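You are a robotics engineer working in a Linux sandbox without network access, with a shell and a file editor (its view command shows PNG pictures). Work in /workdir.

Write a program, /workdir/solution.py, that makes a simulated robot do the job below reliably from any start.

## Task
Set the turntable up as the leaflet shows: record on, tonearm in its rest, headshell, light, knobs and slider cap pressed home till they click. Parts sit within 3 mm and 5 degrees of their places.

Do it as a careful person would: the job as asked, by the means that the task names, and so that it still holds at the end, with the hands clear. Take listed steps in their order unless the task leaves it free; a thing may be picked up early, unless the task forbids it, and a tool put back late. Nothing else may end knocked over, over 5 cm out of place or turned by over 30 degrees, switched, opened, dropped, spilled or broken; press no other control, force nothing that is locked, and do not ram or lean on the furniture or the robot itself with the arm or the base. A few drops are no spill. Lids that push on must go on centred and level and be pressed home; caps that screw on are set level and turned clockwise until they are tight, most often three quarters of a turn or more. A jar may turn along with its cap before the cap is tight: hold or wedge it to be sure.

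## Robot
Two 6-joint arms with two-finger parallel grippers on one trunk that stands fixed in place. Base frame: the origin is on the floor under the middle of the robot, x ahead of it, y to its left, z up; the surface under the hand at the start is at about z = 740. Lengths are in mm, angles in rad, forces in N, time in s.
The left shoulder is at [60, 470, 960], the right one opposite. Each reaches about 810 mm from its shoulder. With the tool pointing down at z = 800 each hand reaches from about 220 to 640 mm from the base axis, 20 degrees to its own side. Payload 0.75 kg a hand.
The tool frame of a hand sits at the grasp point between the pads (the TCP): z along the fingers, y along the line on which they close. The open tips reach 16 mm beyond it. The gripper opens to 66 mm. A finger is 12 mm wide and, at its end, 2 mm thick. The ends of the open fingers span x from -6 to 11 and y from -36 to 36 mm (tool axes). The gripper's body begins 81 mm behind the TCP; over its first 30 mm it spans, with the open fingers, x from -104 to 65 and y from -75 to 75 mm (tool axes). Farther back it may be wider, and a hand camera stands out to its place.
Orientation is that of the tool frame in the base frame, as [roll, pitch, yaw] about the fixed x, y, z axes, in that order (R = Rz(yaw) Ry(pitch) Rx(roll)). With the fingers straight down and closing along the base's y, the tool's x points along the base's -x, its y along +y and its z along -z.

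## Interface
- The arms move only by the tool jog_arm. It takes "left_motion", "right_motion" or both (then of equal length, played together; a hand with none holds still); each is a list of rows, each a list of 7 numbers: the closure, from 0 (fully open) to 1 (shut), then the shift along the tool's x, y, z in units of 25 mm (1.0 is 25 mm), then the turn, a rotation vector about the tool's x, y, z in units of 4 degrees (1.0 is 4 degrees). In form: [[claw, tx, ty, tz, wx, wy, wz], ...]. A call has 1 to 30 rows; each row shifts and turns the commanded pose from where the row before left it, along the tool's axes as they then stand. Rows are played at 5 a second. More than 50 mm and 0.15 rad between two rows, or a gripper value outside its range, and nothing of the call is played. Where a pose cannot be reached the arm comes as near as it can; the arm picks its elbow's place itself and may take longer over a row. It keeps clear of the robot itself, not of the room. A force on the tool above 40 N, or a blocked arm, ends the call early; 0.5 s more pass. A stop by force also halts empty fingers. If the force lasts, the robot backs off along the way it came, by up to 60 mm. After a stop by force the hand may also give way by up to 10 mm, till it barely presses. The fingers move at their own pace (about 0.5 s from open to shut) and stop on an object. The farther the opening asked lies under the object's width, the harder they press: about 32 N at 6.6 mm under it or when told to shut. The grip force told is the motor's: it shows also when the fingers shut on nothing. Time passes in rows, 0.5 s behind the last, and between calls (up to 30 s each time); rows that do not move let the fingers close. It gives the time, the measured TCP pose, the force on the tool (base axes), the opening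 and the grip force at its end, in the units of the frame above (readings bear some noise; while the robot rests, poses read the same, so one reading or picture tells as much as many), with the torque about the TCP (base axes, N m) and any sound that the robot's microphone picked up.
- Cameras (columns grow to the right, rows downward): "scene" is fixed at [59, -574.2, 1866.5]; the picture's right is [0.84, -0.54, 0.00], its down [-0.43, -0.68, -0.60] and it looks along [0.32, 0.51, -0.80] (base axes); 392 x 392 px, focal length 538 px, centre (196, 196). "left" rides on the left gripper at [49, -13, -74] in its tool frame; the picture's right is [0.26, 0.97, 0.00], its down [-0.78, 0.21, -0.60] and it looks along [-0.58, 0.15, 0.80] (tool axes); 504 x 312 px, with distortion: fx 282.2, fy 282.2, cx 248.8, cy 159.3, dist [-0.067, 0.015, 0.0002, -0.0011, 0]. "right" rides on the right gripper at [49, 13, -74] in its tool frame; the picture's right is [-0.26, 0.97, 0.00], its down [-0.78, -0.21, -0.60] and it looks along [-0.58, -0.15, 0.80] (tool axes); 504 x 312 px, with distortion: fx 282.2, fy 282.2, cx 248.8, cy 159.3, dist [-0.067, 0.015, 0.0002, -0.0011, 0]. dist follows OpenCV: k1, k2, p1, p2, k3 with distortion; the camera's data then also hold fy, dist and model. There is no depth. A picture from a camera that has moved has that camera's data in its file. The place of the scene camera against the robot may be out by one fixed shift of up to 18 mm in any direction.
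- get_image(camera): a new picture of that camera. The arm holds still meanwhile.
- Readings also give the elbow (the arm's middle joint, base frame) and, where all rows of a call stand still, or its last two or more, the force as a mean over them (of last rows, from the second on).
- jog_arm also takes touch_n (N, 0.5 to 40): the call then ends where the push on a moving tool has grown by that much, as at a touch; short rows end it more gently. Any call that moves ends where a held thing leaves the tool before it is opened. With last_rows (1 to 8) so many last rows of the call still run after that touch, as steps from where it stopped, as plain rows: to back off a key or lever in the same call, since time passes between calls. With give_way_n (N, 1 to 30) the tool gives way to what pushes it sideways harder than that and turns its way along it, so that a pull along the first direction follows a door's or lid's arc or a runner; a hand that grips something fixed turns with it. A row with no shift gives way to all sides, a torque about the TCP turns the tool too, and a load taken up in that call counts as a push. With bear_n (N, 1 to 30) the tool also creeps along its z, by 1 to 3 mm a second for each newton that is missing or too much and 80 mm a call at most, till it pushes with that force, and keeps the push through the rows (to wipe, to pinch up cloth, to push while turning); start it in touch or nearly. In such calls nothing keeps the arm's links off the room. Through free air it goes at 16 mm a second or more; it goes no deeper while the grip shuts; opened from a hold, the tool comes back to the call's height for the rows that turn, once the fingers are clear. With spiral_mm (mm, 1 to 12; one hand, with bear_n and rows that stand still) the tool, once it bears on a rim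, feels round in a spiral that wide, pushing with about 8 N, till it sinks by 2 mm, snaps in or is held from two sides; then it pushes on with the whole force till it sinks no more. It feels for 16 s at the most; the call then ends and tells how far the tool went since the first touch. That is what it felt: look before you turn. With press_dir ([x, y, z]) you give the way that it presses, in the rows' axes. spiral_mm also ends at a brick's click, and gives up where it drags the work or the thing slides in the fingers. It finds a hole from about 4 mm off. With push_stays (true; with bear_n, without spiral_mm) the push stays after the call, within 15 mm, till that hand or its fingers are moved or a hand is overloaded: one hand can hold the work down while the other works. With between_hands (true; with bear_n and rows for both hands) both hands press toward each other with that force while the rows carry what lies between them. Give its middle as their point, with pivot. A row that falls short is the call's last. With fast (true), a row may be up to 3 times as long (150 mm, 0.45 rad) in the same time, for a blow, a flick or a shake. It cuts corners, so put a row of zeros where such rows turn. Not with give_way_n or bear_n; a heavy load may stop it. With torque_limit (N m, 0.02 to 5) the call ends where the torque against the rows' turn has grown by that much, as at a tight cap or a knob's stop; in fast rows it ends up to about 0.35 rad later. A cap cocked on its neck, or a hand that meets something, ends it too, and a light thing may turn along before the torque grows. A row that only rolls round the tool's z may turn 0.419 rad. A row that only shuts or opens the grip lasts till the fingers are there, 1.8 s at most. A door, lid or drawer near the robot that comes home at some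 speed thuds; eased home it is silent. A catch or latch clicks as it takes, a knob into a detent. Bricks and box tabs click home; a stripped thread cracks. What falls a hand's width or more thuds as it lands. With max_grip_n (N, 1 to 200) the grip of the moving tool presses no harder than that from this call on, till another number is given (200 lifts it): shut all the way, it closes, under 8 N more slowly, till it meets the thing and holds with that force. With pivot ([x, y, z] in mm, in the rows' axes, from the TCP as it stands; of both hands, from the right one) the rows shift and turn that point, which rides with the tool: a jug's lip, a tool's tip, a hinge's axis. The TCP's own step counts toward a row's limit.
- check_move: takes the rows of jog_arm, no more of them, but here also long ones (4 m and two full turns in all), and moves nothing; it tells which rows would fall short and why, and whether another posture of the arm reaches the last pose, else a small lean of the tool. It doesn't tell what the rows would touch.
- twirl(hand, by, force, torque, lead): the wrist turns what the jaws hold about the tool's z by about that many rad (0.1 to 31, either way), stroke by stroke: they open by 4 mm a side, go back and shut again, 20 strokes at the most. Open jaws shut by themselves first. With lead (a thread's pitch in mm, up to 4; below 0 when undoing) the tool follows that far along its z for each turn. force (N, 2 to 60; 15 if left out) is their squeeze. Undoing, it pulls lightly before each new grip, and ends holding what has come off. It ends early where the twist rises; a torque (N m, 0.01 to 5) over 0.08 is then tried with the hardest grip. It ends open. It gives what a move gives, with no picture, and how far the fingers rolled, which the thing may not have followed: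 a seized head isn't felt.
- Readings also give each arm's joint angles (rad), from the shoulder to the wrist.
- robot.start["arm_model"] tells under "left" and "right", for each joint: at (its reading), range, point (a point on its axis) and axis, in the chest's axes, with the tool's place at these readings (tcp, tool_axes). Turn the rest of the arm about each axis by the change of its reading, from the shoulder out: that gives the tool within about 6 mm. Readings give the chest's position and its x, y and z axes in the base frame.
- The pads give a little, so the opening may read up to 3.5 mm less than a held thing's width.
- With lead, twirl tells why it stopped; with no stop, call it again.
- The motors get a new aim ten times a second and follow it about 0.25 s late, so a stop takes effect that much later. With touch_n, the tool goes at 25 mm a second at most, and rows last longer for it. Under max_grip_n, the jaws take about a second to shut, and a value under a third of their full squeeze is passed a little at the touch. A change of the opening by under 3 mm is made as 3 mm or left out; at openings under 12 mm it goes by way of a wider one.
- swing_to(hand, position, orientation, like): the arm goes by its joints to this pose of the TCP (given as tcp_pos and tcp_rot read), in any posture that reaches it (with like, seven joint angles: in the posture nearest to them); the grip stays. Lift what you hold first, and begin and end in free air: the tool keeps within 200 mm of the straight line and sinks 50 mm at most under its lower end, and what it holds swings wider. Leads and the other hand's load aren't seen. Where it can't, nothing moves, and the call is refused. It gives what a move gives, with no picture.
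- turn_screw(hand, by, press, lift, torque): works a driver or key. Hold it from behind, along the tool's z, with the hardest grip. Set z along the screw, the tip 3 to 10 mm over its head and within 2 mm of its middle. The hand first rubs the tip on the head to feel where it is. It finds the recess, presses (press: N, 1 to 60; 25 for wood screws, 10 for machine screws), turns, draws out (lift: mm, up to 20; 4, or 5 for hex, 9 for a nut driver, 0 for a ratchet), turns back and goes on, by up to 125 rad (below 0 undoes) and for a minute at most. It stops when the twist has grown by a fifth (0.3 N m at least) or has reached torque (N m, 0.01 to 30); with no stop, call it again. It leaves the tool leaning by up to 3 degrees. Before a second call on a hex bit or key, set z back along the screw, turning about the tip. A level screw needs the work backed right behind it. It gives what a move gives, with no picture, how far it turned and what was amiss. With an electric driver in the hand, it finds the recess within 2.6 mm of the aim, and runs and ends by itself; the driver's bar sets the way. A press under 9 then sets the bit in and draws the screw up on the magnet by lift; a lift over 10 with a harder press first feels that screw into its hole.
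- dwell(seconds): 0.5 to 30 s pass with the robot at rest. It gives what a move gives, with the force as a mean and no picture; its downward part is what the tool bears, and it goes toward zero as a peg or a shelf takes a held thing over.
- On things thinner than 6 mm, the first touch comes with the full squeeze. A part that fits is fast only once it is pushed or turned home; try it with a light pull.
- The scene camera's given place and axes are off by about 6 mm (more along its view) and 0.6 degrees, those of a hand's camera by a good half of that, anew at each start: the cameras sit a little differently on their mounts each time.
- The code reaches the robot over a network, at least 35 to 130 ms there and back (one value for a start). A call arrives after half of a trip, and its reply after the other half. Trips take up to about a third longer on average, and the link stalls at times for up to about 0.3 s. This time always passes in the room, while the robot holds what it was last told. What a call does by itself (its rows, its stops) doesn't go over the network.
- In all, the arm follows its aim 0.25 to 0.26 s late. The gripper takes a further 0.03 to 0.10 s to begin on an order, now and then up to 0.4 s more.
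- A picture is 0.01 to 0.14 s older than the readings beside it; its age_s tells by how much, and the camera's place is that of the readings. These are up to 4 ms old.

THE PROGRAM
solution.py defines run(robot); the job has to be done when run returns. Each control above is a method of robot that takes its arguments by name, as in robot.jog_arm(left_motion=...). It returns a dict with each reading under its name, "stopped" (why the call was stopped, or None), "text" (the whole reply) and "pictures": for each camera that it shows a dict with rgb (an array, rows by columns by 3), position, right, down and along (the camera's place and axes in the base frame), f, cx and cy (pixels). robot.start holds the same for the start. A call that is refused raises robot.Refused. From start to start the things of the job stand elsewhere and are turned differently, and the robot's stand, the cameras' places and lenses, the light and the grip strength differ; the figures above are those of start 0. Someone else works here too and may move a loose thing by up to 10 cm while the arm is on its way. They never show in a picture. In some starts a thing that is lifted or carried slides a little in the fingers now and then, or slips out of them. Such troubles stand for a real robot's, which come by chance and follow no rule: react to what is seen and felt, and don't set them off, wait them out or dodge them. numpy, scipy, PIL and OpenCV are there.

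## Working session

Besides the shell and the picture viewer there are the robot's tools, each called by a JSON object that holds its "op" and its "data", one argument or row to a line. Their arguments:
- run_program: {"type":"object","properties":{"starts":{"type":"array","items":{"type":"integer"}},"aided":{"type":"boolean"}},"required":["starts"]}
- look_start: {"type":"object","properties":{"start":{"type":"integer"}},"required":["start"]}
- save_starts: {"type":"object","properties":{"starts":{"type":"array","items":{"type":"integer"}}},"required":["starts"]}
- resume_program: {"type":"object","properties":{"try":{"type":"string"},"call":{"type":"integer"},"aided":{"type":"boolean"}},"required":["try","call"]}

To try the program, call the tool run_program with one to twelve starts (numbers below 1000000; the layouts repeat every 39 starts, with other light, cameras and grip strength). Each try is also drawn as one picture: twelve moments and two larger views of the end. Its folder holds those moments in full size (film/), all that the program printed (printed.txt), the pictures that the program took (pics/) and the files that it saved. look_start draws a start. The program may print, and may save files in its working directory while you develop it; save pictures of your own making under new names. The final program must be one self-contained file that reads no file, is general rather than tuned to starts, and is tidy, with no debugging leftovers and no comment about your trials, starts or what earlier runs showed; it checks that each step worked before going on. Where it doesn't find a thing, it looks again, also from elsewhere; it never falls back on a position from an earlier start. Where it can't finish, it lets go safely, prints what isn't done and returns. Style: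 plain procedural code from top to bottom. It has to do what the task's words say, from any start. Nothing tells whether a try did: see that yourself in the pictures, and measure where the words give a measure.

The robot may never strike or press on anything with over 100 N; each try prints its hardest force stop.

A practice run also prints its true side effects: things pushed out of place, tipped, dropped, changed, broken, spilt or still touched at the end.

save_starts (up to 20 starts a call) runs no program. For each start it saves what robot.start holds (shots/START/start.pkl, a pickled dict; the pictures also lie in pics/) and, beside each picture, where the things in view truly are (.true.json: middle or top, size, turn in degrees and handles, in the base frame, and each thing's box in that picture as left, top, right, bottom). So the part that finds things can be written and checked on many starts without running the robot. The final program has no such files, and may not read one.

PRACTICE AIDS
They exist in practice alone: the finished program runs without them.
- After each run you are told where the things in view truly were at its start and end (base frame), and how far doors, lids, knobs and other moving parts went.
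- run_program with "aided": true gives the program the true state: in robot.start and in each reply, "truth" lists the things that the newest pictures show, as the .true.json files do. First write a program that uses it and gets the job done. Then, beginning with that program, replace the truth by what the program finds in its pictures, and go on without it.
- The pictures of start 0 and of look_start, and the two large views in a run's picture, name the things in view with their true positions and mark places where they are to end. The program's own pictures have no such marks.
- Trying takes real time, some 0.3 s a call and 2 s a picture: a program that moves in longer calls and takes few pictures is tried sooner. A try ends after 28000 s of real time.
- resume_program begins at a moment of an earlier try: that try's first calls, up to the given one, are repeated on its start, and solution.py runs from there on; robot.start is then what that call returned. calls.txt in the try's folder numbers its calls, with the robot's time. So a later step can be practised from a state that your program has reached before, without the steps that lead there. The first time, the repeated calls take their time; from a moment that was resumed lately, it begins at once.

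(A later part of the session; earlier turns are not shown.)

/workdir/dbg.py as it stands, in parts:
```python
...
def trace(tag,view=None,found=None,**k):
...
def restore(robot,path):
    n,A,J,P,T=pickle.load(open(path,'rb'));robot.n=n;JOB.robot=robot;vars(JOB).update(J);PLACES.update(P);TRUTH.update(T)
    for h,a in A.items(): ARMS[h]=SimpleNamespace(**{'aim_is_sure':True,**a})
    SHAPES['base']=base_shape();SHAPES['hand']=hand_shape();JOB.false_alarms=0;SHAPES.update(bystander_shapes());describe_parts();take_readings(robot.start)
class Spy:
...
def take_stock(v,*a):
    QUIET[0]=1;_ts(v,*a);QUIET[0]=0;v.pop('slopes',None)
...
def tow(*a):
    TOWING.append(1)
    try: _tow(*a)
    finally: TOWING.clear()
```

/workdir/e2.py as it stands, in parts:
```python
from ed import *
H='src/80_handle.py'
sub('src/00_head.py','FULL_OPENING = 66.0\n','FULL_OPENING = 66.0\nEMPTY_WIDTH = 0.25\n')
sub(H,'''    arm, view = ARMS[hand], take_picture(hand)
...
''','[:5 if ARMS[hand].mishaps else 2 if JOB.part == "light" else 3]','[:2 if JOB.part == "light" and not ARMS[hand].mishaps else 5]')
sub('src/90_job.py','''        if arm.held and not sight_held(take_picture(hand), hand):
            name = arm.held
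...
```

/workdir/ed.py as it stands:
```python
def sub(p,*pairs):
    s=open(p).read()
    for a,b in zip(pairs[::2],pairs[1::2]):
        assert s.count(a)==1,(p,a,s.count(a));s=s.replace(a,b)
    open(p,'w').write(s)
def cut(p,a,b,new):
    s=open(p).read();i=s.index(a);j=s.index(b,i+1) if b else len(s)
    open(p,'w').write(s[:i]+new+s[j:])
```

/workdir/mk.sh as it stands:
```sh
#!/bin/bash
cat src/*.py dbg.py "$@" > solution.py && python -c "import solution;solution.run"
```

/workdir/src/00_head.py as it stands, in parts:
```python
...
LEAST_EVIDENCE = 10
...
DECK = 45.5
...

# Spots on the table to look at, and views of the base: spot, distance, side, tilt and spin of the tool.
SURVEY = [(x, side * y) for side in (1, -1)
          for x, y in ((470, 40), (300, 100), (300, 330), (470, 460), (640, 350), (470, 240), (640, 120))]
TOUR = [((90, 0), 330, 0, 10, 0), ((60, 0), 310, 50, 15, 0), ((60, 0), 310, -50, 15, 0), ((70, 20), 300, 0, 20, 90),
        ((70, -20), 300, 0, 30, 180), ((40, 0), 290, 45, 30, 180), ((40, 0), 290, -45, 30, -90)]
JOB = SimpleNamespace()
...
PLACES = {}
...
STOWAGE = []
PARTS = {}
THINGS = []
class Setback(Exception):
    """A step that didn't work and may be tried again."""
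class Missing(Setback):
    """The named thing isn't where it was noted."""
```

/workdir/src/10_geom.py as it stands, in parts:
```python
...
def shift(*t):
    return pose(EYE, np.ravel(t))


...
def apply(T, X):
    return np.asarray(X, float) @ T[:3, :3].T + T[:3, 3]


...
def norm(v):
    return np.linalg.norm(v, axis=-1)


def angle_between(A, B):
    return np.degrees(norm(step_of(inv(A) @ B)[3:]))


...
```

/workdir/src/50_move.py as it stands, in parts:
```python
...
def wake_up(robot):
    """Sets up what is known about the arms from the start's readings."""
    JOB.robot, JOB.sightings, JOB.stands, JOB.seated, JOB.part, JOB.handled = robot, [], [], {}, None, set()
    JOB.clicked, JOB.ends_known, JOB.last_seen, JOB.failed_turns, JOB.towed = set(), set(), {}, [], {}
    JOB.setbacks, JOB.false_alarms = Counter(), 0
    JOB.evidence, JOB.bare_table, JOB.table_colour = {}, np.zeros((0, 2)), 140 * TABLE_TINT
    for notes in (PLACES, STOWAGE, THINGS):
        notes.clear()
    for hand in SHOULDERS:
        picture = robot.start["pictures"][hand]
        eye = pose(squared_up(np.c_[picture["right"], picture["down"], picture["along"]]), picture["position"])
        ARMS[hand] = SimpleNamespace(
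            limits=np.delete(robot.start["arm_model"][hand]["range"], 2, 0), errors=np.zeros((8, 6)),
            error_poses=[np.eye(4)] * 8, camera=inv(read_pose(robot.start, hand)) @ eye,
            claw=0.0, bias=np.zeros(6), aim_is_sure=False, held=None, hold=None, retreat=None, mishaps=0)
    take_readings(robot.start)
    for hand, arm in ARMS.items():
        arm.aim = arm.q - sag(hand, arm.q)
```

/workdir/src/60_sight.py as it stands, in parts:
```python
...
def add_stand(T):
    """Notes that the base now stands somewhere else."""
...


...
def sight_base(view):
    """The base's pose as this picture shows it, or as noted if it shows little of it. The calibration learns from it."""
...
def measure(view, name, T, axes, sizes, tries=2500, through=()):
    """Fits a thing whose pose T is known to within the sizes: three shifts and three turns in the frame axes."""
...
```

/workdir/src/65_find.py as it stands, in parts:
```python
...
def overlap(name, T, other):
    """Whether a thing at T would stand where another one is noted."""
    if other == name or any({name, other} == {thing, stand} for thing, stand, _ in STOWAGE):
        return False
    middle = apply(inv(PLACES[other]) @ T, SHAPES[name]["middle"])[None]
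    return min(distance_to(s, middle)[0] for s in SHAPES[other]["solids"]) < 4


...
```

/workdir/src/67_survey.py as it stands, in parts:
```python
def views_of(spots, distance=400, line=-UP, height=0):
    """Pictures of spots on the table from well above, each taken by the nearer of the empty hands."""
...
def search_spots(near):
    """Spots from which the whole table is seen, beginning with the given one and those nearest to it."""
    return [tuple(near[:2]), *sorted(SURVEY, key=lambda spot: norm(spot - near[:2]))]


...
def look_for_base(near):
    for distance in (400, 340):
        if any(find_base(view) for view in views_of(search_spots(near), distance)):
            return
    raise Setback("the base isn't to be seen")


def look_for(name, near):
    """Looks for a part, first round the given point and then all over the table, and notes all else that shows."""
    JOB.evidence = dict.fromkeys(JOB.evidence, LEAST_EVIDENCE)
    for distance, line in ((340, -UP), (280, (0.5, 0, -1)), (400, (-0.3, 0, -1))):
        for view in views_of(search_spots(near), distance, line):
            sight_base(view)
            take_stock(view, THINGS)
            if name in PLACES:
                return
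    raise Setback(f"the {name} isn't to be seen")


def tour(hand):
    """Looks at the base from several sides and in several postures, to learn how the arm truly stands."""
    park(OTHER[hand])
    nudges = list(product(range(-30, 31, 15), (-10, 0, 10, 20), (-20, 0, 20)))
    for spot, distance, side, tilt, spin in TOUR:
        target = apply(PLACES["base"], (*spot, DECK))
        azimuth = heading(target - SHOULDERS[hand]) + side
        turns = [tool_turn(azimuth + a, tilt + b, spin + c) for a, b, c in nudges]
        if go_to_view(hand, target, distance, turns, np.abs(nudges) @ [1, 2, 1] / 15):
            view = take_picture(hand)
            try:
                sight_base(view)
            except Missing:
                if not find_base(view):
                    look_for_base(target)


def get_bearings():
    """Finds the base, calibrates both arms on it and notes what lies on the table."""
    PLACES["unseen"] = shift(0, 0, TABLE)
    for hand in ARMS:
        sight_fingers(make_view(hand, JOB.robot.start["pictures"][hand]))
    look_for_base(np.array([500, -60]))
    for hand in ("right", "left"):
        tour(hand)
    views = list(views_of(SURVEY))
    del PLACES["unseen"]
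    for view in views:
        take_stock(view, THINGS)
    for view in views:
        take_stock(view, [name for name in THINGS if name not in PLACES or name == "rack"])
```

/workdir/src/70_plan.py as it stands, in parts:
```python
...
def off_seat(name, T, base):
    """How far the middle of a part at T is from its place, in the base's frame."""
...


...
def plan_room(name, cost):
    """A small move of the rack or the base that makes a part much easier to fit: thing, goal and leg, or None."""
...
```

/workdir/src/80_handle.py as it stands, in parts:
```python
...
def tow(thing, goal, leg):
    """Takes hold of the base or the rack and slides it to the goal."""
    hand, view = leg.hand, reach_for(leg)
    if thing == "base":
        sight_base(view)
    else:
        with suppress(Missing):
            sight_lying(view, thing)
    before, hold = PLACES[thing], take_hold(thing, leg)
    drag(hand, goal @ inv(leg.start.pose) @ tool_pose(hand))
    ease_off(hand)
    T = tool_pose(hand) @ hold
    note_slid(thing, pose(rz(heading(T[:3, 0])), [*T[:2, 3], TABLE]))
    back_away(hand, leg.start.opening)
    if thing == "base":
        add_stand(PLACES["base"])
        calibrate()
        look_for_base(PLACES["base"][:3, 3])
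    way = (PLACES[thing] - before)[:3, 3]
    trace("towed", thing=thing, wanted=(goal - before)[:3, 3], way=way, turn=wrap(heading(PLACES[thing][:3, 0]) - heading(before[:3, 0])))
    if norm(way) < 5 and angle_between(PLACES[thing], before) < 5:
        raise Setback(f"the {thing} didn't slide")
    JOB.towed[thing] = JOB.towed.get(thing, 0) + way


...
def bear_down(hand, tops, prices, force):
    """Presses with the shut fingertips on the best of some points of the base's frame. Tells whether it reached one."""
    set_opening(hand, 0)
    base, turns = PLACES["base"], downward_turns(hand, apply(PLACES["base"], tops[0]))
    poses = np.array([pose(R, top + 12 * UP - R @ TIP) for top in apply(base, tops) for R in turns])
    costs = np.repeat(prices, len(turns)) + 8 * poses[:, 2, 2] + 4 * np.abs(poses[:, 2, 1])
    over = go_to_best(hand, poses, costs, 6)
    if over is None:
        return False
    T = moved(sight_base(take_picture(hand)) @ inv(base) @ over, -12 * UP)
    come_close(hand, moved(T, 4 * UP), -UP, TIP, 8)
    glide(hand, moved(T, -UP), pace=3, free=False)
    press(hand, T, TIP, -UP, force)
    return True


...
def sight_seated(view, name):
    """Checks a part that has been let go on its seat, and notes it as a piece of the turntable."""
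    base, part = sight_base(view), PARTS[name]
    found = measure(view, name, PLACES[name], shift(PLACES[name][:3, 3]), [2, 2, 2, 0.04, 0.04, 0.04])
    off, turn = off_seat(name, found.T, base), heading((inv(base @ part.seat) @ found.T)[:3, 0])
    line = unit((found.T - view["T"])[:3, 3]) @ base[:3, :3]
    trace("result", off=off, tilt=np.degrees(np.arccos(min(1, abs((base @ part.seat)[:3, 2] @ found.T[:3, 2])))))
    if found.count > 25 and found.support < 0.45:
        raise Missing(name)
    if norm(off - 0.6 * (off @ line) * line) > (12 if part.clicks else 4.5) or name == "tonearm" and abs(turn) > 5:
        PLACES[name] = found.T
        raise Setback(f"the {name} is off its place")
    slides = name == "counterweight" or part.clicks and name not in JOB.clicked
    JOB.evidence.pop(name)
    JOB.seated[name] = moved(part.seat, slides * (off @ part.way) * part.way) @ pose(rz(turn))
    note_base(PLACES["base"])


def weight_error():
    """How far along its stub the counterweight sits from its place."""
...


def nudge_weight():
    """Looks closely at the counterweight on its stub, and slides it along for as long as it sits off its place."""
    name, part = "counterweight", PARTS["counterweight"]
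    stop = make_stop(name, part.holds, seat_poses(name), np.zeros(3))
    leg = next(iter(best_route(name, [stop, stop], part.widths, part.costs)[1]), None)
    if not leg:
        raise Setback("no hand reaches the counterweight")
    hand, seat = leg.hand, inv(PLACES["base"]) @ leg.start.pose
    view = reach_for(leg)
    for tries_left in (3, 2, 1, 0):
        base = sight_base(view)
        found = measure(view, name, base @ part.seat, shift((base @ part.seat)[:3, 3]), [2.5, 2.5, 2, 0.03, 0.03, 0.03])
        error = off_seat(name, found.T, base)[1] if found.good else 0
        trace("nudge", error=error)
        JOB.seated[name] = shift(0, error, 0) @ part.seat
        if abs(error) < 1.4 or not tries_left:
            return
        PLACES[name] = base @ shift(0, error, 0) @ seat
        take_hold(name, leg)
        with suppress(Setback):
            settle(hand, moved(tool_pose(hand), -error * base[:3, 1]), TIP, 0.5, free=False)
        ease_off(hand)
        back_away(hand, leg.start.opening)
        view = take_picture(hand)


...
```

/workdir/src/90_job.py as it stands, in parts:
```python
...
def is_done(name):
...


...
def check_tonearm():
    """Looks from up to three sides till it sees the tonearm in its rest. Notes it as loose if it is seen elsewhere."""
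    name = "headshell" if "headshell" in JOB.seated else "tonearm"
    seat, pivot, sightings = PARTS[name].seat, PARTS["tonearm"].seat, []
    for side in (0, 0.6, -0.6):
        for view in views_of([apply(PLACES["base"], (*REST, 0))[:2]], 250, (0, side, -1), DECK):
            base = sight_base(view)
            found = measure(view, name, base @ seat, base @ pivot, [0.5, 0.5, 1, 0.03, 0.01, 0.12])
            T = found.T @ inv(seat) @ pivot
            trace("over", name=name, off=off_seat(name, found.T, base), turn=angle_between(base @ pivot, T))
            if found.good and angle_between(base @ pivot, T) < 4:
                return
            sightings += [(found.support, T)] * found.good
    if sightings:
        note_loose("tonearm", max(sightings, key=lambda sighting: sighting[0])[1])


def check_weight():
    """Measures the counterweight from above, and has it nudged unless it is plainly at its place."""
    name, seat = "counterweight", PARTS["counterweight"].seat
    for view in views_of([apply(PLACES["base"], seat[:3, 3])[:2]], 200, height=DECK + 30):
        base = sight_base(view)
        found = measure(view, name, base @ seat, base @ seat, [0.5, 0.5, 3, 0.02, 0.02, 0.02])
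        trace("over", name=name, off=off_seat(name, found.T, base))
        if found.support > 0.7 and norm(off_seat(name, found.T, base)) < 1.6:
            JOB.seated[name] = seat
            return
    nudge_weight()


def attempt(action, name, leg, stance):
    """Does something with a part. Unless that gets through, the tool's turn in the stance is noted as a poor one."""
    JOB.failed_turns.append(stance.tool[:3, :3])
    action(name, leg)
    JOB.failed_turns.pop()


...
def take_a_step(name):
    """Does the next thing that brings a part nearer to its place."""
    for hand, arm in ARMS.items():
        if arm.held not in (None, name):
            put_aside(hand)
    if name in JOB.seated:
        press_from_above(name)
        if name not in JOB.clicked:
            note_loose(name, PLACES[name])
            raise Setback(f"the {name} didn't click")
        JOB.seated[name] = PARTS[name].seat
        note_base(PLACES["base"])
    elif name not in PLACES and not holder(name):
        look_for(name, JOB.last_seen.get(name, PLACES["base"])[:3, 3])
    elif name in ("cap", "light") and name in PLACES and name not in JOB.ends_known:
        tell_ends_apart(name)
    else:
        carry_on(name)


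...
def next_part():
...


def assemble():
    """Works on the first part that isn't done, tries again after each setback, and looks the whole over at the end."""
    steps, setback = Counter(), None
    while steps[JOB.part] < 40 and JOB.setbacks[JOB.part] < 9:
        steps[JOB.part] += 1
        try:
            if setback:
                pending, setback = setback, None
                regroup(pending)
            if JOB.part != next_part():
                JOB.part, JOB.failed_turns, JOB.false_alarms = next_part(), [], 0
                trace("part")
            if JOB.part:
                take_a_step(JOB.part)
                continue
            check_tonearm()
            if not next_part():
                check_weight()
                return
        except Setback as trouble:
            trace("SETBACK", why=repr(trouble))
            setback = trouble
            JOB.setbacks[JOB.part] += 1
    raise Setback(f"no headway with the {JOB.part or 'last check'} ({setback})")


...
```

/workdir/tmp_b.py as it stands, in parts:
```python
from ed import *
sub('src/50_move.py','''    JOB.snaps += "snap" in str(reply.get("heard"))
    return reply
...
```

```bash
cd /workdir && cat > e1.py <<'E'
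from ed import *
sub('src/65_find.py','''    if other == name or any(''','''    if other in (name, "unseen") or any(''')
sub('src/00_head.py','''# Spots on the table to look at, and views of the base: spot, distance, side, tilt and spin of the tool.
''','''# Spots on the table to look at, ways to look at them (distance and sight line),
# and views of the base (spot, distance, and side, tilt and spin of the tool).
''','''TOUR = [''','''OUTLOOKS = [(340, (0, 0, -1)), (350, (0.6, 0, -1)), (400, (-0.3, 0, -1)), (270, (0.3, 0, -1))]
TOUR = [''')
sub('src/67_survey.py','''    """Spots from which the whole table is seen, beginning with the given one and those nearest to it."""
    return [tuple(near[:2]), *sorted(SURVEY, key=lambda spot: norm(spot - near[:2]))]
''','''    """Spots from which the whole table is seen, beginning with those nearest to a point."""
    return sorted(SURVEY, key=lambda spot: norm(spot - near[:2]))
''','views_of(search_spots(near), distance)):','views_of([near[:2], *search_spots(near)], distance)):')
cut('src/67_survey.py','def look_for(name, near):','def tour(','''def look_for(name):
    """Looks for a thing from several sides, first where it is likely to be and then all over the table."""
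    kin = [other for *pair, _ in STOWAGE if name in pair for other in pair if other in PLACES]
    near = JOB.last_seen.get(name, PLACES[(*kin, "base")[0]])[:3, 3]
    for spots, (distance, line) in product(([near[:2]], search_spots(near)), OUTLOOKS):
        for view in views_of(spots, distance, line):
            sight_base(view)
            take_stock(view, THINGS)
            if name in PLACES:
                return
    raise Setback(f"the {name} isn't to be seen")


''')
sub('src/67_survey.py','''    del PLACES["unseen"]
''','','''        take_stock(view, [name for name in THINGS if name not in PLACES or name == "rack"])
''','''        take_stock(view, [name for name in THINGS if name not in PLACES or name == "rack"])
    for name in THINGS:
        if name not in PLACES:
            trace("look again", name=name)
            with suppress(Setback):
                look_for(name)
    del PLACES["unseen"]
''')
sub('src/90_job.py','''        look_for(name, JOB.last_seen.get(name, PLACES["base"])[:3, 3])
''','''        JOB.evidence = dict.fromkeys(JOB.evidence, LEAST_EVIDENCE)
        look_for(name)
''','''            if found.good and angle_between(base @ pivot, T) < 4:
                return
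            sightings += [(found.support, T)] * found.good
''','''            if found.good and angle_between(base @ pivot, T) < 4:
                return
            if found.good:
                sightings.append((found.support, T))
''')
cut('src/90_job.py','def check_weight():','def attempt(','''def check_weight():
    """Measures the counterweight from above. If it isn't plainly at its place, nudges it or brings it into reach."""
    name, seat = "counterweight", PARTS["counterweight"].seat
    JOB.weight_in_doubt = False
    for view in views_of([apply(PLACES["base"], seat[:3, 3])[:2]], 200, height=DECK + 30):
        base = sight_base(view)
        found = measure(view, name, base @ seat, base @ seat, [0.5, 0.5, 3, 0.02, 0.02, 0.02])
        trace("over", name=name, off=off_seat(name, found.T, base))
        if found.support > 0.7:
            JOB.seated[name] = shift(0, off_seat(name, found.T, base)[1], 0) @ seat
            if abs(weight_error()) < 1.6:
                return
    if not nudge_weight() and abs(weight_error()) > 2:
        room = plan_room(name, np.inf)
        if room:
            tow(*room)


''')
sub('src/90_job.py','''            if JOB.part != next_part():
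                JOB.part,''','''            if JOB.part != next_part() and JOB.weight_in_doubt and "counterweight" in JOB.seated:
                check_weight()
                continue
            if JOB.part != next_part():
                JOB.part,''')
sub('src/80_handle.py','''    """Looks closely at the counterweight on its stub, and slides it along for as long as it sits off its place."""''','''    """Slides the counterweight along its stub till a close look shows it in place. Tells whether it is in reach."""''',
'''        raise Setback("no hand reaches the counterweight")
''','''        return False
''','''        if abs(error) < 1.4 or not tries_left:
            return
''','''        if abs(error) < 1.4 or not tries_left:
            return True
''','''    if thing == "base":
        add_stand(PLACES["base"])
''','''    if thing == "base":
        JOB.weight_in_doubt = "counterweight" in JOB.seated
        add_stand(PLACES["base"])
''')
sub('src/50_move.py','JOB.setbacks, JOB.false_alarms = Counter(), 0','JOB.setbacks, JOB.false_alarms, JOB.weight_in_doubt = Counter(), 0, False')
sub('dbg.py','JOB.false_alarms=0;','JOB.false_alarms=0;JOB.weight_in_doubt=getattr(JOB,"weight_in_doubt",False);')
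E
python e1.py && ./mk.sh && sed -n '/^def assemble/,/^def stand_clear/p' src/90_job.py
```

```text
def assemble():
    """Works on the first part that isn't done, tries again after each setback, and looks the whole over at the end."""
    steps, setback = Counter(), None
    while steps[JOB.part] < 40 and JOB.setbacks[JOB.part] < 9:
        steps[JOB.part] += 1
        try:
            if setback:
                pending, setback = setback, None
                regroup(pending)
            if JOB.part != next_part() and JOB.weight_in_doubt and "counterweight" in JOB.seated:
                check_weight()
                continue
            if JOB.part != next_part():
                JOB.part, JOB.failed_turns, JOB.false_alarms = next_part(), [], 0
                trace("part")
            if JOB.part:
                take_a_step(JOB.part)
                continue
            check_tonearm()
            if not next_part():
                check_weight()
                return
        except Setback as trouble:
            trace("SETBACK", why=repr(trouble))
            setback = trouble
            JOB.setbacks[JOB.part] += 1
    raise Setback(f"no headway with the {JOB.part or 'last check'} ({setback})")


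def stand_clear():
```

```bash
cd /workdir && cat > e1.py <<'E'
from ed import *
sub('src/90_job.py','''            if JOB.part != next_part() and JOB.weight_in_doubt and "counterweight" in JOB.seated:
''','''            if JOB.weight_in_doubt and is_done(JOB.part) and is_done("counterweight"):
''')
cut('src/90_job.py','def check_weight():','def attempt(','''def sight_weight():
    """Measures from above where the counterweight sits on its stub. Tells whether it was plainly seen."""
    name, seat = "counterweight", PARTS["counterweight"].seat
    for view in views_of([apply(PLACES["base"], seat[:3, 3])[:2]], 200, height=DECK + 30):
        base = sight_base(view)
        found = measure(view, name, base @ seat, base @ seat, [0.5, 0.5, 3, 0.02, 0.02, 0.02])
        trace("over", name=name, off=off_seat(name, found.T, base))
        if found.support > 0.7:
            JOB.seated[name] = shift(0, off_seat(name, found.T, base)[1], 0) @ seat
            return True
    return False


def check_weight():
    """Sees to the counterweight, which creeps when the base slides. The base is slid again if it is out of reach."""
    fine = sight_weight() and abs(weight_error()) < 1.6 or nudge_weight() or abs(weight_error()) < 2
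    room = None if fine else plan_room("counterweight", np.inf)
    if room:
        tow(*room)
    else:
        JOB.weight_in_doubt = False


''')
sub('src/80_handle.py','''        error = off_seat(name, found.T, base)[1] if found.good else 0
''','''        if found.count > 25 and found.support < 0.45:
            raise Missing(name)
        error = off_seat(name, found.T, base)[1] if found.good else 0
''')
E
python e1.py && ./mk.sh
```

```text
(no output)
```

{"op": "run_program", "data": {
  "starts": [152,127,206,207,208,209,210,211,212,213,214,215],
  "aided": true
}}

```text
start 152: the program ran to its end; ended at 1312 s after 812 calls; force stops 0; side effects: none; picture: runs/043_start152/film.png
truly, at the start (base frame, mm): turntable base middle [560.0, 56.0, 780.0], turned -90.0 degrees; spindle hub middle [365.0, 231.0, 761.0], turned 176.0 degrees; platter middle [448.0, 366.0, 747.0], turned 80.0 degrees; slipmat middle [616.0, 376.0, 832.0], turned -105.0 degrees; single adapter middle [393.0, 110.0, 748.0], turned -61.0 degrees; vinyl record middle [672.0, 360.0, 835.0], turned -105.0 degrees; tonearm middle [556.0, -184.0, 753.0], turned -88.0 degrees; counterweight middle [558.0, -274.0, 770.0], turned -79.0 degrees; headshell middle [407.0, -159.0, 749.0], turned -85.0 degrees; target light middle [406.0, -93.0, 747.0], turned -135.0 degrees; red knob middle [344.0, -142.0, 749.0], turned 43.0 degrees; yellow knob middle [405.0, 0.0, 749.0], turned 66.0 degrees; blue knob middle [448.0, -249.0, 749.0], turned 28.0 degrees; slider cap middle [695.0, -137.0, 747.0], turned 39.0 degrees; parts block middle [582.0, -268.0, 750.0], turned -79.0 degrees
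truly, at the end (base frame, mm): turntable base middle [537.0, 77.0, 780.0], turned -107.0 degrees; spindle hub middle [567.0, 135.0, 808.0], turned -40.0 degrees; platter middle [567.0, 135.0, 799.0], turned -157.0 degrees; slipmat middle [567.0, 135.0, 808.0], turned -148.0 degrees; single adapter middle [567.0, 135.0, 817.0], turned -58.0 degrees; vinyl record middle [567.0, 134.0, 810.0], turned -150.0 degrees; tonearm middle [545.0, 14.0, 810.0], turned -106.0 degrees; counterweight middle [597.0, -1.0, 816.0], turned -106.0 degrees; headshell middle [456.0, 40.0, 812.0], turned -106.0 degrees; target light middle [456.0, 97.0, 813.0], turned -129.0 degrees; red knob middle [570.0, -64.0, 797.0], turned -63.0 degrees; yellow knob middle [522.0, -50.0, 797.0], turned 39.0 degrees; blue knob middle [475.0, -36.0, 797.0], turned -48.0 degrees; slider cap middle [425.0, -21.0, 796.0], turned -108.0 degrees

start 127: the program ran to its end; ended at 1204 s after 712 calls; force stops 0; side effects: none; picture: runs/043_start127/film.png
truly, at the start (base frame, mm): turntable base middle [540.0, 65.0, 780.0], turned -82.0 degrees; spindle hub middle [357.0, 152.0, 761.0], turned -109.0 degrees; platter middle [412.0, 383.0, 747.0], turned -8.0 degrees; slipmat middle [549.0, 373.0, 832.0], turned -92.0 degrees; single adapter middle [362.0, -94.0, 748.0], turned 85.0 degrees; vinyl record middle [607.0, 372.0, 835.0], turned -92.0 degrees; tonearm middle [534.0, -145.0, 753.0], turned -91.0 degrees; counterweight middle [488.0, -221.0, 770.0], turned -93.0 degrees; headshell middle [334.0, -33.0, 749.0], turned -112.0 degrees; target light middle [295.0, -211.0, 747.0], turned 98.0 degrees; red knob middle [420.0, -168.0, 749.0], turned -123.0 degrees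; yellow knob middle [368.0, 80.0, 749.0], turned 57.0 degrees; blue knob middle [367.0, 257.0, 749.0], turned 114.0 degrees; slider cap middle [386.0, -255.0, 747.0], turned -178.0 degrees; record rack middle [579.0, 373.0, 760.0], turned -92.0 degrees; parts block middle [513.0, -221.0, 750.0], turned -93.0 degrees
truly, at the end (base frame, mm): turntable base middle [511.0, 44.0, 780.0], turned -80.0 degrees; spindle hub middle [512.0, 109.0, 808.0], turned -18.0 degrees; slipmat middle [512.0, 109.0, 808.0], turned -134.0 degrees; single adapter middle [512.0, 109.0, 817.0], turned 105.0 degrees; vinyl record middle [513.0, 109.0, 810.0], turned 55.0 degrees; tonearm middle [545.0, -9.0, 810.0], turned -80.0 degrees; counterweight middle [597.0, 0.0, 816.0], turned -80.0 degrees; headshell middle [453.0, -24.0, 812.0], turned -81.0 degrees; target light middle [428.0, 26.0, 813.0], turned -141.0 degrees; red knob middle [602.0, -68.0, 797.0], turned -77.0 degrees; yellow knob middle [553.0, -76.0, 797.0], turned 59.0 degrees; blue knob middle [504.0, -85.0, 797.0], turned -159.0 degrees; slider cap middle [453.0, -93.0, 796.0], turned -80.0 degrees

start 206: the program ran to its end; ended at 1150 s after 676 calls; force stops 0; side effects: none; picture: runs/043_start206/film.png
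truly, at the start (base frame, mm): turntable base middle [541.0, 132.0, 780.0], turned -88.0 degrees; spindle hub middle [354.0, 282.0, 761.0], turned 12.0 degrees; platter middle [408.0, 429.0, 747.0], turned -177.0 degrees; slipmat middle [614.0, 414.0, 832.0], turned -73.0 degrees; single adapter middle [375.0, 49.0, 748.0], turned -144.0 degrees; vinyl record middle [670.0, 432.0, 835.0], turned -73.0 degrees; tonearm middle [592.0, -73.0, 753.0], turned -85.0 degrees; counterweight middle [577.0, -166.0, 770.0], turned -89.0 degrees; headshell middle [392.0, -83.0, 749.0], turned -95.0 degrees; target light middle [480.0, -231.0, 747.0], turned -64.0 degrees; red knob middle [312.0, 107.0, 749.0], turned -115.0 degrees; yellow knob middle [289.0, -66.0, 749.0], turned 2.0 degrees; blue knob middle [451.0, -290.0, 749.0], turned 63.0 degrees; slider cap middle [352.0, -123.0, 747.0], turned 71.0 degrees; parts block middle [602.0, -165.0, 750.0], turned -89.0 degrees
truly, at the end (base frame, mm): turntable base middle [538.0, 132.0, 780.0], turned -89.0 degrees; spindle hub middle [549.0, 196.0, 808.0], turned -101.0 degrees; platter middle [549.0, 196.0, 799.0], turned -88.0 degrees; single adapter middle [549.0, 196.0, 817.0], turned -121.0 degrees; vinyl record middle [548.0, 196.0, 810.0], turned -98.0 degrees; tonearm middle [564.0, 74.0, 810.0], turned -89.0 degrees; counterweight middle [617.0, 76.0, 816.0], turned 91.0 degrees; headshell middle [471.0, 72.0, 812.0], turned -88.0 degrees; target light middle [454.0, 125.0, 813.0], turned -116.0 degrees; red knob middle [613.0, 7.0, 797.0], turned -172.0 degrees; yellow knob middle [563.0, 6.0, 797.0], turned 66.0 degrees; blue knob middle [513.0, 5.0, 797.0], turned -15.0 degrees; slider cap middle [461.0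, 4.0, 796.0], turned -88.0 degrees

start 207: the program ran to its end; ended at 944 s after 598 calls; force stops 0; side effects: none; picture: runs/043_start207/film.png
truly, at the start (base frame, mm): turntable base middle [405.0, -74.0, 780.0], turned -90.0 degrees; spindle hub middle [228.0, 132.0, 761.0], turned 85.0 degrees; platter middle [288.0, 291.0, 747.0], turned -60.0 degrees; slipmat middle [462.0, 227.0, 832.0], turned -97.0 degrees; single adapter middle [210.0, 13.0, 748.0], turned -129.0 degrees; vinyl record middle [519.0, 220.0, 835.0], turned -97.0 degrees; tonearm middle [418.0, -311.0, 753.0], turned -58.0 degrees; counterweight middle [372.0, -412.0, 770.0], turned -95.0 degrees; headshell middle [206.0, -204.0, 749.0], turned -96.0 degrees; target light middle [546.0, -267.0, 747.0], turned -81.0 degrees; red knob middle [253.0, -288.0, 749.0], turned -5.0 degrees; yellow knob middle [255.0, -59.0, 749.0], turned -175.0 degrees; blue knob middle [290.0, -425.0, 749.0], turned 66.0 degrees; slider cap middle [265.0, -122.0, 747.0], turned 168.0 degrees; parts block middle [397.0, -414.0, 750.0], turned -95.0 degrees; record rack middle [491.0, 223.0, 760.0], turned -97.0 degrees
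truly, at the end (base frame, mm): turntable base middle [405.0, -74.0, 780.0], turned -90.0 degrees; platter middle [417.0, -10.0, 799.0], turned 121.0 degrees; single adapter middle [416.0, -9.0, 817.0], turned 110.0 degrees; vinyl record middle [416.0, -9.0, 810.0], turned 23.0 degrees; tonearm middle [430.0, -131.0, 810.0], turned -89.0 degrees; counterweight middle [483.0, -131.0, 816.0], turned 91.0 degrees; headshell middle [337.0, -132.0, 812.0], turned -90.0 degrees; target light middle [321.0, -78.0, 813.0], turned -102.0 degrees; red knob middle [478.0, -199.0, 797.0], turned -145.0 degrees; yellow knob middle [428.0, -199.0, 797.0], turned -114.0 degrees; blue knob middle [378.0, -200.0, 797.0], turned 96.0 degrees; slider cap middle [326.0, -200.0, 796.0], turned -91.0 degrees

start 208: the program ran to its end; ended at 1003 s after 604 calls; force stops 0; side effects: none; picture: runs/043_start208/film.png
truly, at the start (base frame, mm): turntable base middle [415.0, -30.0, 780.0], turned -90.0 degrees; spindle hub middle [235.0, 141.0, 761.0], turned -72.0 degrees; platter middle [283.0, 288.0, 747.0], turned 90.0 degrees; slipmat middle [466.0, 241.0, 832.0], turned -83.0 degrees; single adapter middle [232.0, 56.0, 748.0], turned 20.0 degrees; vinyl record middle [524.0, 249.0, 835.0], turned -83.0 degrees; tonearm middle [529.0, -249.0, 753.0], turned -73.0 degrees; counterweight middle [496.0, -334.0, 770.0], turned -88.0 degrees; headshell middle [241.0, -140.0, 749.0], turned -97.0 degrees; target light middle [336.0, -255.0, 747.0], turned 80.0 degrees; red knob middle [322.0, -366.0, 749.0], turned 21.0 degrees; yellow knob middle [560.0, -95.0, 749.0], turned -36.0 degrees; blue knob middle [241.0, -80.0, 749.0], turned -101.0 degrees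; slider cap middle [330.0, -421.0, 747.0], turned 175.0 degrees; record rack middle [496.0, 245.0, 760.0], turned -83.0 degrees; parts block middle [521.0, -332.0, 750.0], turned -88.0 degrees
truly, at the end (base frame, mm): turntable base middle [415.0, -30.0, 780.0], turned -90.0 degrees; spindle hub middle [427.0, 34.0, 808.0], turned 99.0 degrees; platter middle [427.0, 34.0, 799.0], turned -157.0 degrees; slipmat middle [427.0, 34.0, 808.0], turned -139.0 degrees; single adapter middle [427.0, 34.0, 817.0], turned 66.0 degrees; vinyl record middle [426.0, 34.0, 810.0], turned 25.0 degrees; tonearm middle [440.0, -88.0, 810.0], turned -90.0 degrees; counterweight middle [492.0, -88.0, 816.0], turned 90.0 degrees; headshell middle [347.0, -87.0, 812.0], turned -90.0 degrees; target light middle [331.0, -33.0, 813.0], turned 93.0 degrees; red knob middle [487.0, -156.0, 797.0], turned -100.0 degrees; yellow knob middle [437.0, -156.0, 797.0], turned 33.0 degrees; blue knob middle [387.0, -156.0, 797.0], turned 30.0 degrees; slider cap middle [335.0, -156.0, 796.0], turned -90.0 degrees

start 209: the program ran to its end; ended at 1431 s after 854 calls; force stops 1, the hardest at 45 N; side effects: none; picture: runs/043_start209/film.png
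truly, at the start (base frame, mm): turntable base middle [469.0, -47.0, 780.0], turned 91.0 degrees; spindle hub middle [302.0, -130.0, 761.0], turned 53.0 degrees; platter middle [294.0, 348.0, 747.0], turned 120.0 degrees; slipmat middle [555.0, 236.0, 832.0], turned -83.0 degrees; single adapter middle [229.0, -230.0, 748.0], turned 14.0 degrees; vinyl record middle [612.0, 244.0, 835.0], turned -83.0 degrees; tonearm middle [445.0, -248.0, 753.0], turned -82.0 degrees; counterweight middle [440.0, -323.0, 770.0], turned -89.0 degrees; headshell middle [211.0, -153.0, 749.0], turned -120.0 degrees; target light middle [420.0, -433.0, 747.0], turned 123.0 degrees; red knob middle [292.0, -20.0, 749.0], turned 67.0 degrees; yellow knob middle [379.0, -351.0, 749.0], turned 88.0 degrees; blue knob middle [306.0, 94.0, 749.0], turned -81.0 degrees; slider cap middle [369.0, -401.0, 747.0], turned -105.0 degrees; parts block middle [465.0, -322.0, 750.0], turned -89.0 degrees; record rack middle [584.0, 240.0, 760.0], turned -83.0 degrees
truly, at the end (base frame, mm): turntable base middle [445.0, -16.0, 780.0], turned 94.0 degrees; single adapter middle [438.0, -81.0, 817.0], turned -121.0 degrees; vinyl record middle [437.0, -81.0, 810.0], turned 19.0 degrees; tonearm middle [416.0, 39.0, 810.0], turned 94.0 degrees; counterweight middle [364.0, 36.0, 816.0], turned -86.0 degrees; headshell middle [509.0, 46.0, 812.0], turned 94.0 degrees; target light middle [529.0, -6.0, 812.0], turned -122.0 degrees; red knob middle [364.0, 104.0, 797.0], turned 32.0 degrees; yellow knob middle [414.0, 108.0, 797.0], turned -59.0 degrees; blue knob middle [464.0, 111.0, 797.0], turned -73.0 degrees; slider cap middle [516.0, 115.0, 796.0], turned 96.0 degrees

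start 210: the program ran to its end; ended at 1058 s after 642 calls; force stops 0; side effects: none; picture: runs/043_start210/film.png
truly, at the start (base frame, mm): turntable base middle [542.0, -29.0, 780.0], turned -93.0 degrees; spindle hub middle [349.0, 207.0, 761.0], turned 36.0 degrees; platter middle [403.0, 363.0, 747.0], turned 6.0 degrees; slipmat middle [538.0, 256.0, 832.0], turned -83.0 degrees; single adapter middle [368.0, 10.0, 748.0], turned 110.0 degrees; vinyl record middle [596.0, 262.0, 835.0], turned -83.0 degrees; tonearm middle [598.0, -254.0, 753.0], turned -83.0 degrees; counterweight middle [465.0, -335.0, 770.0], turned -90.0 degrees; headshell middle [448.0, -256.0, 749.0], turned -72.0 degrees; target light middle [311.0, -204.0, 747.0], turned 165.0 degrees; red knob middle [358.0, -355.0, 749.0], turned 107.0 degrees; yellow knob middle [335.0, -284.0, 749.0], turned -80.0 degrees; blue knob middle [310.0, -87.0, 749.0], turned -17.0 degrees; slider cap middle [473.0, -434.0, 747.0], turned 138.0 degrees; parts block middle [490.0, -334.0, 750.0], turned -90.0 degrees; record rack middle [567.0, 259.0, 760.0], turned -83.0 degrees
truly, at the end (base frame, mm): turntable base middle [542.0, -29.0, 780.0], turned -93.0 degrees; single adapter middle [556.0, 35.0, 817.0], turned 161.0 degrees; vinyl record middle [556.0, 35.0, 810.0], turned 26.0 degrees; tonearm middle [564.0, -88.0, 810.0], turned -93.0 degrees; counterweight middle [616.0, -90.0, 816.0], turned 87.0 degrees; headshell middle [471.0, -83.0, 812.0], turned -93.0 degrees; target light middle [458.0, -29.0, 813.0], turned 172.0 degrees; red knob middle [608.0, -158.0, 797.0], turned -45.0 degrees; yellow knob middle [558.0, -156.0, 797.0], turned 78.0 degrees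; blue knob middle [508.0, -154.0, 797.0], turned -38.0 degrees; slider cap middle [456.0, -151.0, 796.0], turned -94.0 degrees

start 211: the program ran to its end; ended at 1240 s after 739 calls; force stops 2, the hardest at 40 N; side effects: none; picture: runs/043_start211/film.png
truly, at the start (base frame, mm): turntable base middle [476.0, -38.0, 780.0], turned 91.0 degrees; spindle hub middle [273.0, 117.0, 761.0], turned -67.0 degrees; platter middle [341.0, 301.0, 747.0], turned 130.0 degrees; slipmat middle [501.0, 257.0, 832.0], turned -99.0 degrees; vinyl record middle [559.0, 248.0, 835.0], turned -99.0 degrees; tonearm middle [507.0, -241.0, 753.0], turned -95.0 degrees; counterweight middle [541.0, -344.0, 770.0], turned -60.0 degrees; headshell middle [274.0, -194.0, 749.0], turned -126.0 degrees; target light middle [375.0, -396.0, 747.0], turned 19.0 degrees; red knob middle [363.0, -246.0, 749.0], turned -94.0 degrees; yellow knob middle [321.0, -272.0, 749.0], turned 80.0 degrees; blue knob middle [329.0, -67.0, 749.0], turned 155.0 degrees; slider cap middle [267.0, -307.0, 747.0], turned -111.0 degrees; parts block middle [562.0, -331.0, 750.0], turned -60.0 degrees; record rack middle [531.0, 252.0, 760.0], turned -99.0 degrees
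truly, at the end (base frame, mm): turntable base middle [473.0, -36.0, 780.0], turned 91.0 degrees; spindle hub middle [461.0, -100.0, 808.0], turned -95.0 degrees; platter middle [462.0, -100.0, 799.0], turned 94.0 degrees; single adapter middle [461.0, -100.0, 817.0], turned -20.0 degrees; vinyl record middle [461.0, -100.0, 810.0], turned -122.0 degrees; tonearm middle [447.0, 22.0, 810.0], turned 90.0 degrees; counterweight middle [394.0, 22.0, 816.0], turned -90.0 degrees; headshell middle [540.0, 22.0, 812.0], turned 90.0 degrees; target light middle [557.0, -31.0, 813.0], turned -166.0 degrees; red knob middle [400.0, 89.0, 797.0], turned 167.0 degrees; yellow knob middle [450.0, 90.0, 797.0], turned -79.0 degrees; blue knob middle [500.0, 90.0, 797.0], turned 166.0 degrees; slider cap middle [552.0, 91.0, 796.0], turned 90.0 degrees

start 212: the program ran to its end; ended at 359 s after 203 calls; force stops 0; side effects: none; picture: runs/043_start212/film.png
truly, at the start (base frame, mm): turntable base middle [445.0, -78.0, 780.0], turned -90.0 degrees; spindle hub middle [263.0, -23.0, 761.0], turned -104.0 degrees; platter middle [305.0, 213.0, 747.0], turned -2.0 degrees; slipmat middle [448.0, 250.0, 832.0], turned -99.0 degrees; single adapter middle [209.0, -241.0, 748.0], turned -154.0 degrees; vinyl record middle [506.0, 241.0, 835.0], turned -99.0 degrees; tonearm middle [485.0, -323.0, 753.0], turned -104.0 degrees; counterweight middle [423.0, -417.0, 770.0], turned -99.0 degrees; headshell middle [268.0, -303.0, 749.0], turned -120.0 degrees; target light middle [264.0, -452.0, 747.0], turned 32.0 degrees; red knob middle [293.0, -130.0, 749.0], turned -139.0 degrees; yellow knob middle [207.0, -173.0, 749.0], turned -110.0 degrees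; blue knob middle [238.0, -126.0, 749.0], turned 29.0 degrees; slider cap middle [434.0, -511.0, 747.0], turned 179.0 degrees; record rack middle [477.0, 245.0, 760.0], turned -99.0 degrees; parts block middle [448.0, -421.0, 750.0], turned -99.0 degrees
truly, at the end (base frame, mm): turntable base middle [441.0, -26.0, 780.0], turned -90.0 degrees; spindle hub middle [453.0, -17.0, 806.0], turned -165.0 degrees; platter middle [455.0, -9.0, 811.0], turned 100.0 degrees; slipmat middle [448.0, 250.0, 832.0], turned -99.0 degrees; single adapter middle [209.0, -241.0, 748.0], turned -154.0 degrees; vinyl record middle [506.0, 241.0, 835.0], turned -99.0 degrees; tonearm middle [485.0, -323.0, 753.0], turned -104.0 degrees; counterweight middle [423.0, -417.0, 770.0], turned -99.0 degrees; headshell middle [268.0, -303.0, 749.0], turned -120.0 degrees; target light middle [264.0, -452.0, 747.0], turned 32.0 degrees; red knob middle [293.0, -130.0, 749.0], turned -139.0 degrees; yellow knob middle [207.0, -173.0, 749.0], turned -110.0 degrees; blue knob middle [238.0, -126.0, 749.0], turned 29.0 degrees; slider cap middle [434.0, -511.0, 747.0], turned 179.0 degrees

start 213: the program ran to its end; ended at 474 s after 277 calls; force stops 0; side effects: none; picture: runs/043_start213/film.png
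truly, at the start (base frame, mm): turntable base middle [439.0, 122.0, 780.0], turned -87.0 degrees; spindle hub middle [245.0, 296.0, 761.0], turned -76.0 degrees; platter middle [295.0, 468.0, 747.0], turned -18.0 degrees; slipmat middle [522.0, 414.0, 832.0], turned -120.0 degrees; single adapter middle [282.0, 107.0, 748.0], turned -92.0 degrees; vinyl record middle [573.0, 386.0, 835.0], turned -120.0 degrees; tonearm middle [433.0, -81.0, 753.0], turned -86.0 degrees; counterweight middle [479.0, -161.0, 770.0], turned -118.0 degrees; headshell middle [311.0, -125.0, 749.0], turned -82.0 degrees; target light middle [653.0, -246.0, 747.0], turned 162.0 degrees; red knob middle [254.0, 169.0, 749.0], turned 107.0 degrees; yellow knob middle [229.0, 227.0, 749.0], turned 67.0 degrees; blue knob middle [417.0, -252.0, 749.0], turned -165.0 degrees; slider cap middle [208.0, 35.0, 747.0], turned -48.0 degrees; parts block middle [501.0, -172.0, 750.0], turned -118.0 degrees; record rack middle [548.0, 400.0, 760.0], turned -120.0 degrees
truly, at the end (base frame, mm): turntable base middle [439.0, 122.0, 780.0], turned -87.0 degrees; platter middle [448.0, 186.0, 799.0], turned 13.0 degrees; slipmat middle [448.0, 187.0, 808.0], turned 30.0 degrees; single adapter middle [448.0, 187.0, 817.0], turned -132.0 degrees; vinyl record middle [448.0, 187.0, 810.0], turned 43.0 degrees; tonearm middle [433.0, -81.0, 753.0], turned -86.0 degrees; counterweight middle [479.0, -161.0, 770.0], turned -118.0 degrees; headshell middle [311.0, -125.0, 749.0], turned -82.0 degrees; target light middle [653.0, -246.0, 747.0], turned 162.0 degrees; red knob middle [254.0, 169.0, 749.0], turned 107.0 degrees; yellow knob middle [229.0, 227.0, 749.0], turned 67.0 degrees; blue knob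 middle [417.0, -252.0, 749.0], turned -165.0 degrees; slider cap middle [208.0, 35.0, 747.0], turned -48.0 degrees

start 214: the program ran to its end; ended at 1210 s after 711 calls; force stops 0; side effects: none; picture: runs/043_start214/film.png
truly, at the start (base frame, mm): turntable base middle [415.0, -16.0, 780.0], turned -91.0 degrees; spindle hub middle [240.0, 180.0, 761.0], turned -3.0 degrees; platter middle [272.0, 332.0, 747.0], turned 172.0 degrees; slipmat middle [451.0, 253.0, 832.0], turned -78.0 degrees; single adapter middle [251.0, -73.0, 748.0], turned 142.0 degrees; vinyl record middle [508.0, 265.0, 835.0], turned -78.0 degrees; tonearm middle [475.0, -231.0, 753.0], turned -96.0 degrees; counterweight middle [469.0, -317.0, 770.0], turned -115.0 degrees; headshell middle [249.0, -129.0, 749.0], turned -83.0 degrees; target light middle [574.0, -64.0, 747.0], turned -118.0 degrees; red knob middle [324.0, -318.0, 749.0], turned -87.0 degrees; yellow knob middle [213.0, 68.0, 749.0], turned -92.0 degrees; blue knob middle [267.0, 81.0, 749.0], turned -35.0 degrees; slider cap middle [285.0, -263.0, 747.0], turned 26.0 degrees; record rack middle [480.0, 260.0, 760.0], turned -78.0 degrees; parts block middle [492.0, -326.0, 750.0], turned -115.0 degrees
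truly, at the end (base frame, mm): turntable base middle [377.0, -25.0, 780.0], turned -88.0 degrees; spindle hub middle [387.0, 39.0, 808.0], turned 173.0 degrees; platter middle [388.0, 38.0, 799.0], turned 8.0 degrees; single adapter middle [387.0, 39.0, 817.0], turned 161.0 degrees; vinyl record middle [388.0, 39.0, 810.0], turned 33.0 degrees; tonearm middle [404.0, -83.0, 810.0], turned -88.0 degrees; counterweight middle [458.0, -81.0, 816.0], turned -88.0 degrees; headshell middle [311.0, -86.0, 812.0], turned -88.0 degrees; target light middle [293.0, -31.0, 813.0], turned -131.0 degrees; red knob middle [452.0, -149.0, 797.0], turned 45.0 degrees; yellow knob middle [402.0, -151.0, 797.0], turned 2.0 degrees; blue knob middle [352.0, -152.0, 797.0], turned -31.0 degrees; slider cap middle [300.0, -153.0, 796.0], turned -90.0 degrees

start 215: the program ran to its end; ended at 954 s after 615 calls; force stops 0; side effects: none; picture: runs/043_start215/film.png
truly, at the start (base frame, mm): turntable base middle [418.0, 128.0, 780.0], turned -89.0 degrees; spindle hub middle [233.0, 237.0, 761.0], turned -153.0 degrees; platter middle [307.0, 402.0, 747.0], turned 82.0 degrees; slipmat middle [530.0, 411.0, 832.0], turned -99.0 degrees; single adapter middle [260.0, 164.0, 748.0], turned -84.0 degrees; vinyl record middle [588.0, 401.0, 835.0], turned -99.0 degrees; tonearm middle [485.0, -78.0, 753.0], turned -92.0 degrees; counterweight middle [456.0, -169.0, 770.0], turned -88.0 degrees; headshell middle [213.0, -66.0, 749.0], turned -114.0 degrees; target light middle [309.0, -193.0, 747.0], turned -37.0 degrees; red knob middle [344.0, -299.0, 749.0], turned -110.0 degrees; yellow knob middle [220.0, 37.0, 749.0], turned 151.0 degrees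; blue knob middle [372.0, -177.0, 749.0], turned -50.0 degrees; slider cap middle [447.0, -259.0, 747.0], turned 11.0 degrees; record rack middle [560.0, 406.0, 760.0], turned -99.0 degrees; parts block middle [481.0, -167.0, 750.0], turned -88.0 degrees
truly, at the end (base frame, mm): turntable base middle [417.0, 128.0, 780.0], turned -89.0 degrees; spindle hub middle [429.0, 192.0, 808.0], turned -15.0 degrees; single adapter middle [429.0, 192.0, 817.0], turned 138.0 degrees; vinyl record middle [428.0, 193.0, 810.0], turned 22.0 degrees; tonearm middle [443.0, 70.0, 810.0], turned -90.0 degrees; counterweight middle [495.0, 71.0, 816.0], turned -90.0 degrees; headshell middle [350.0, 70.0, 812.0], turned -90.0 degrees; target light middle [333.0, 123.0, 813.0], turned -73.0 degrees; red knob middle [491.0, 3.0, 797.0], turned 100.0 degrees; yellow knob middle [441.0, 2.0, 797.0], turned -107.0 degrees; blue knob middle [391.0, 2.0, 797.0], turned 170.0 degrees; slider cap middle [339.0, 1.0, 796.0], turned -90.0 degrees
```

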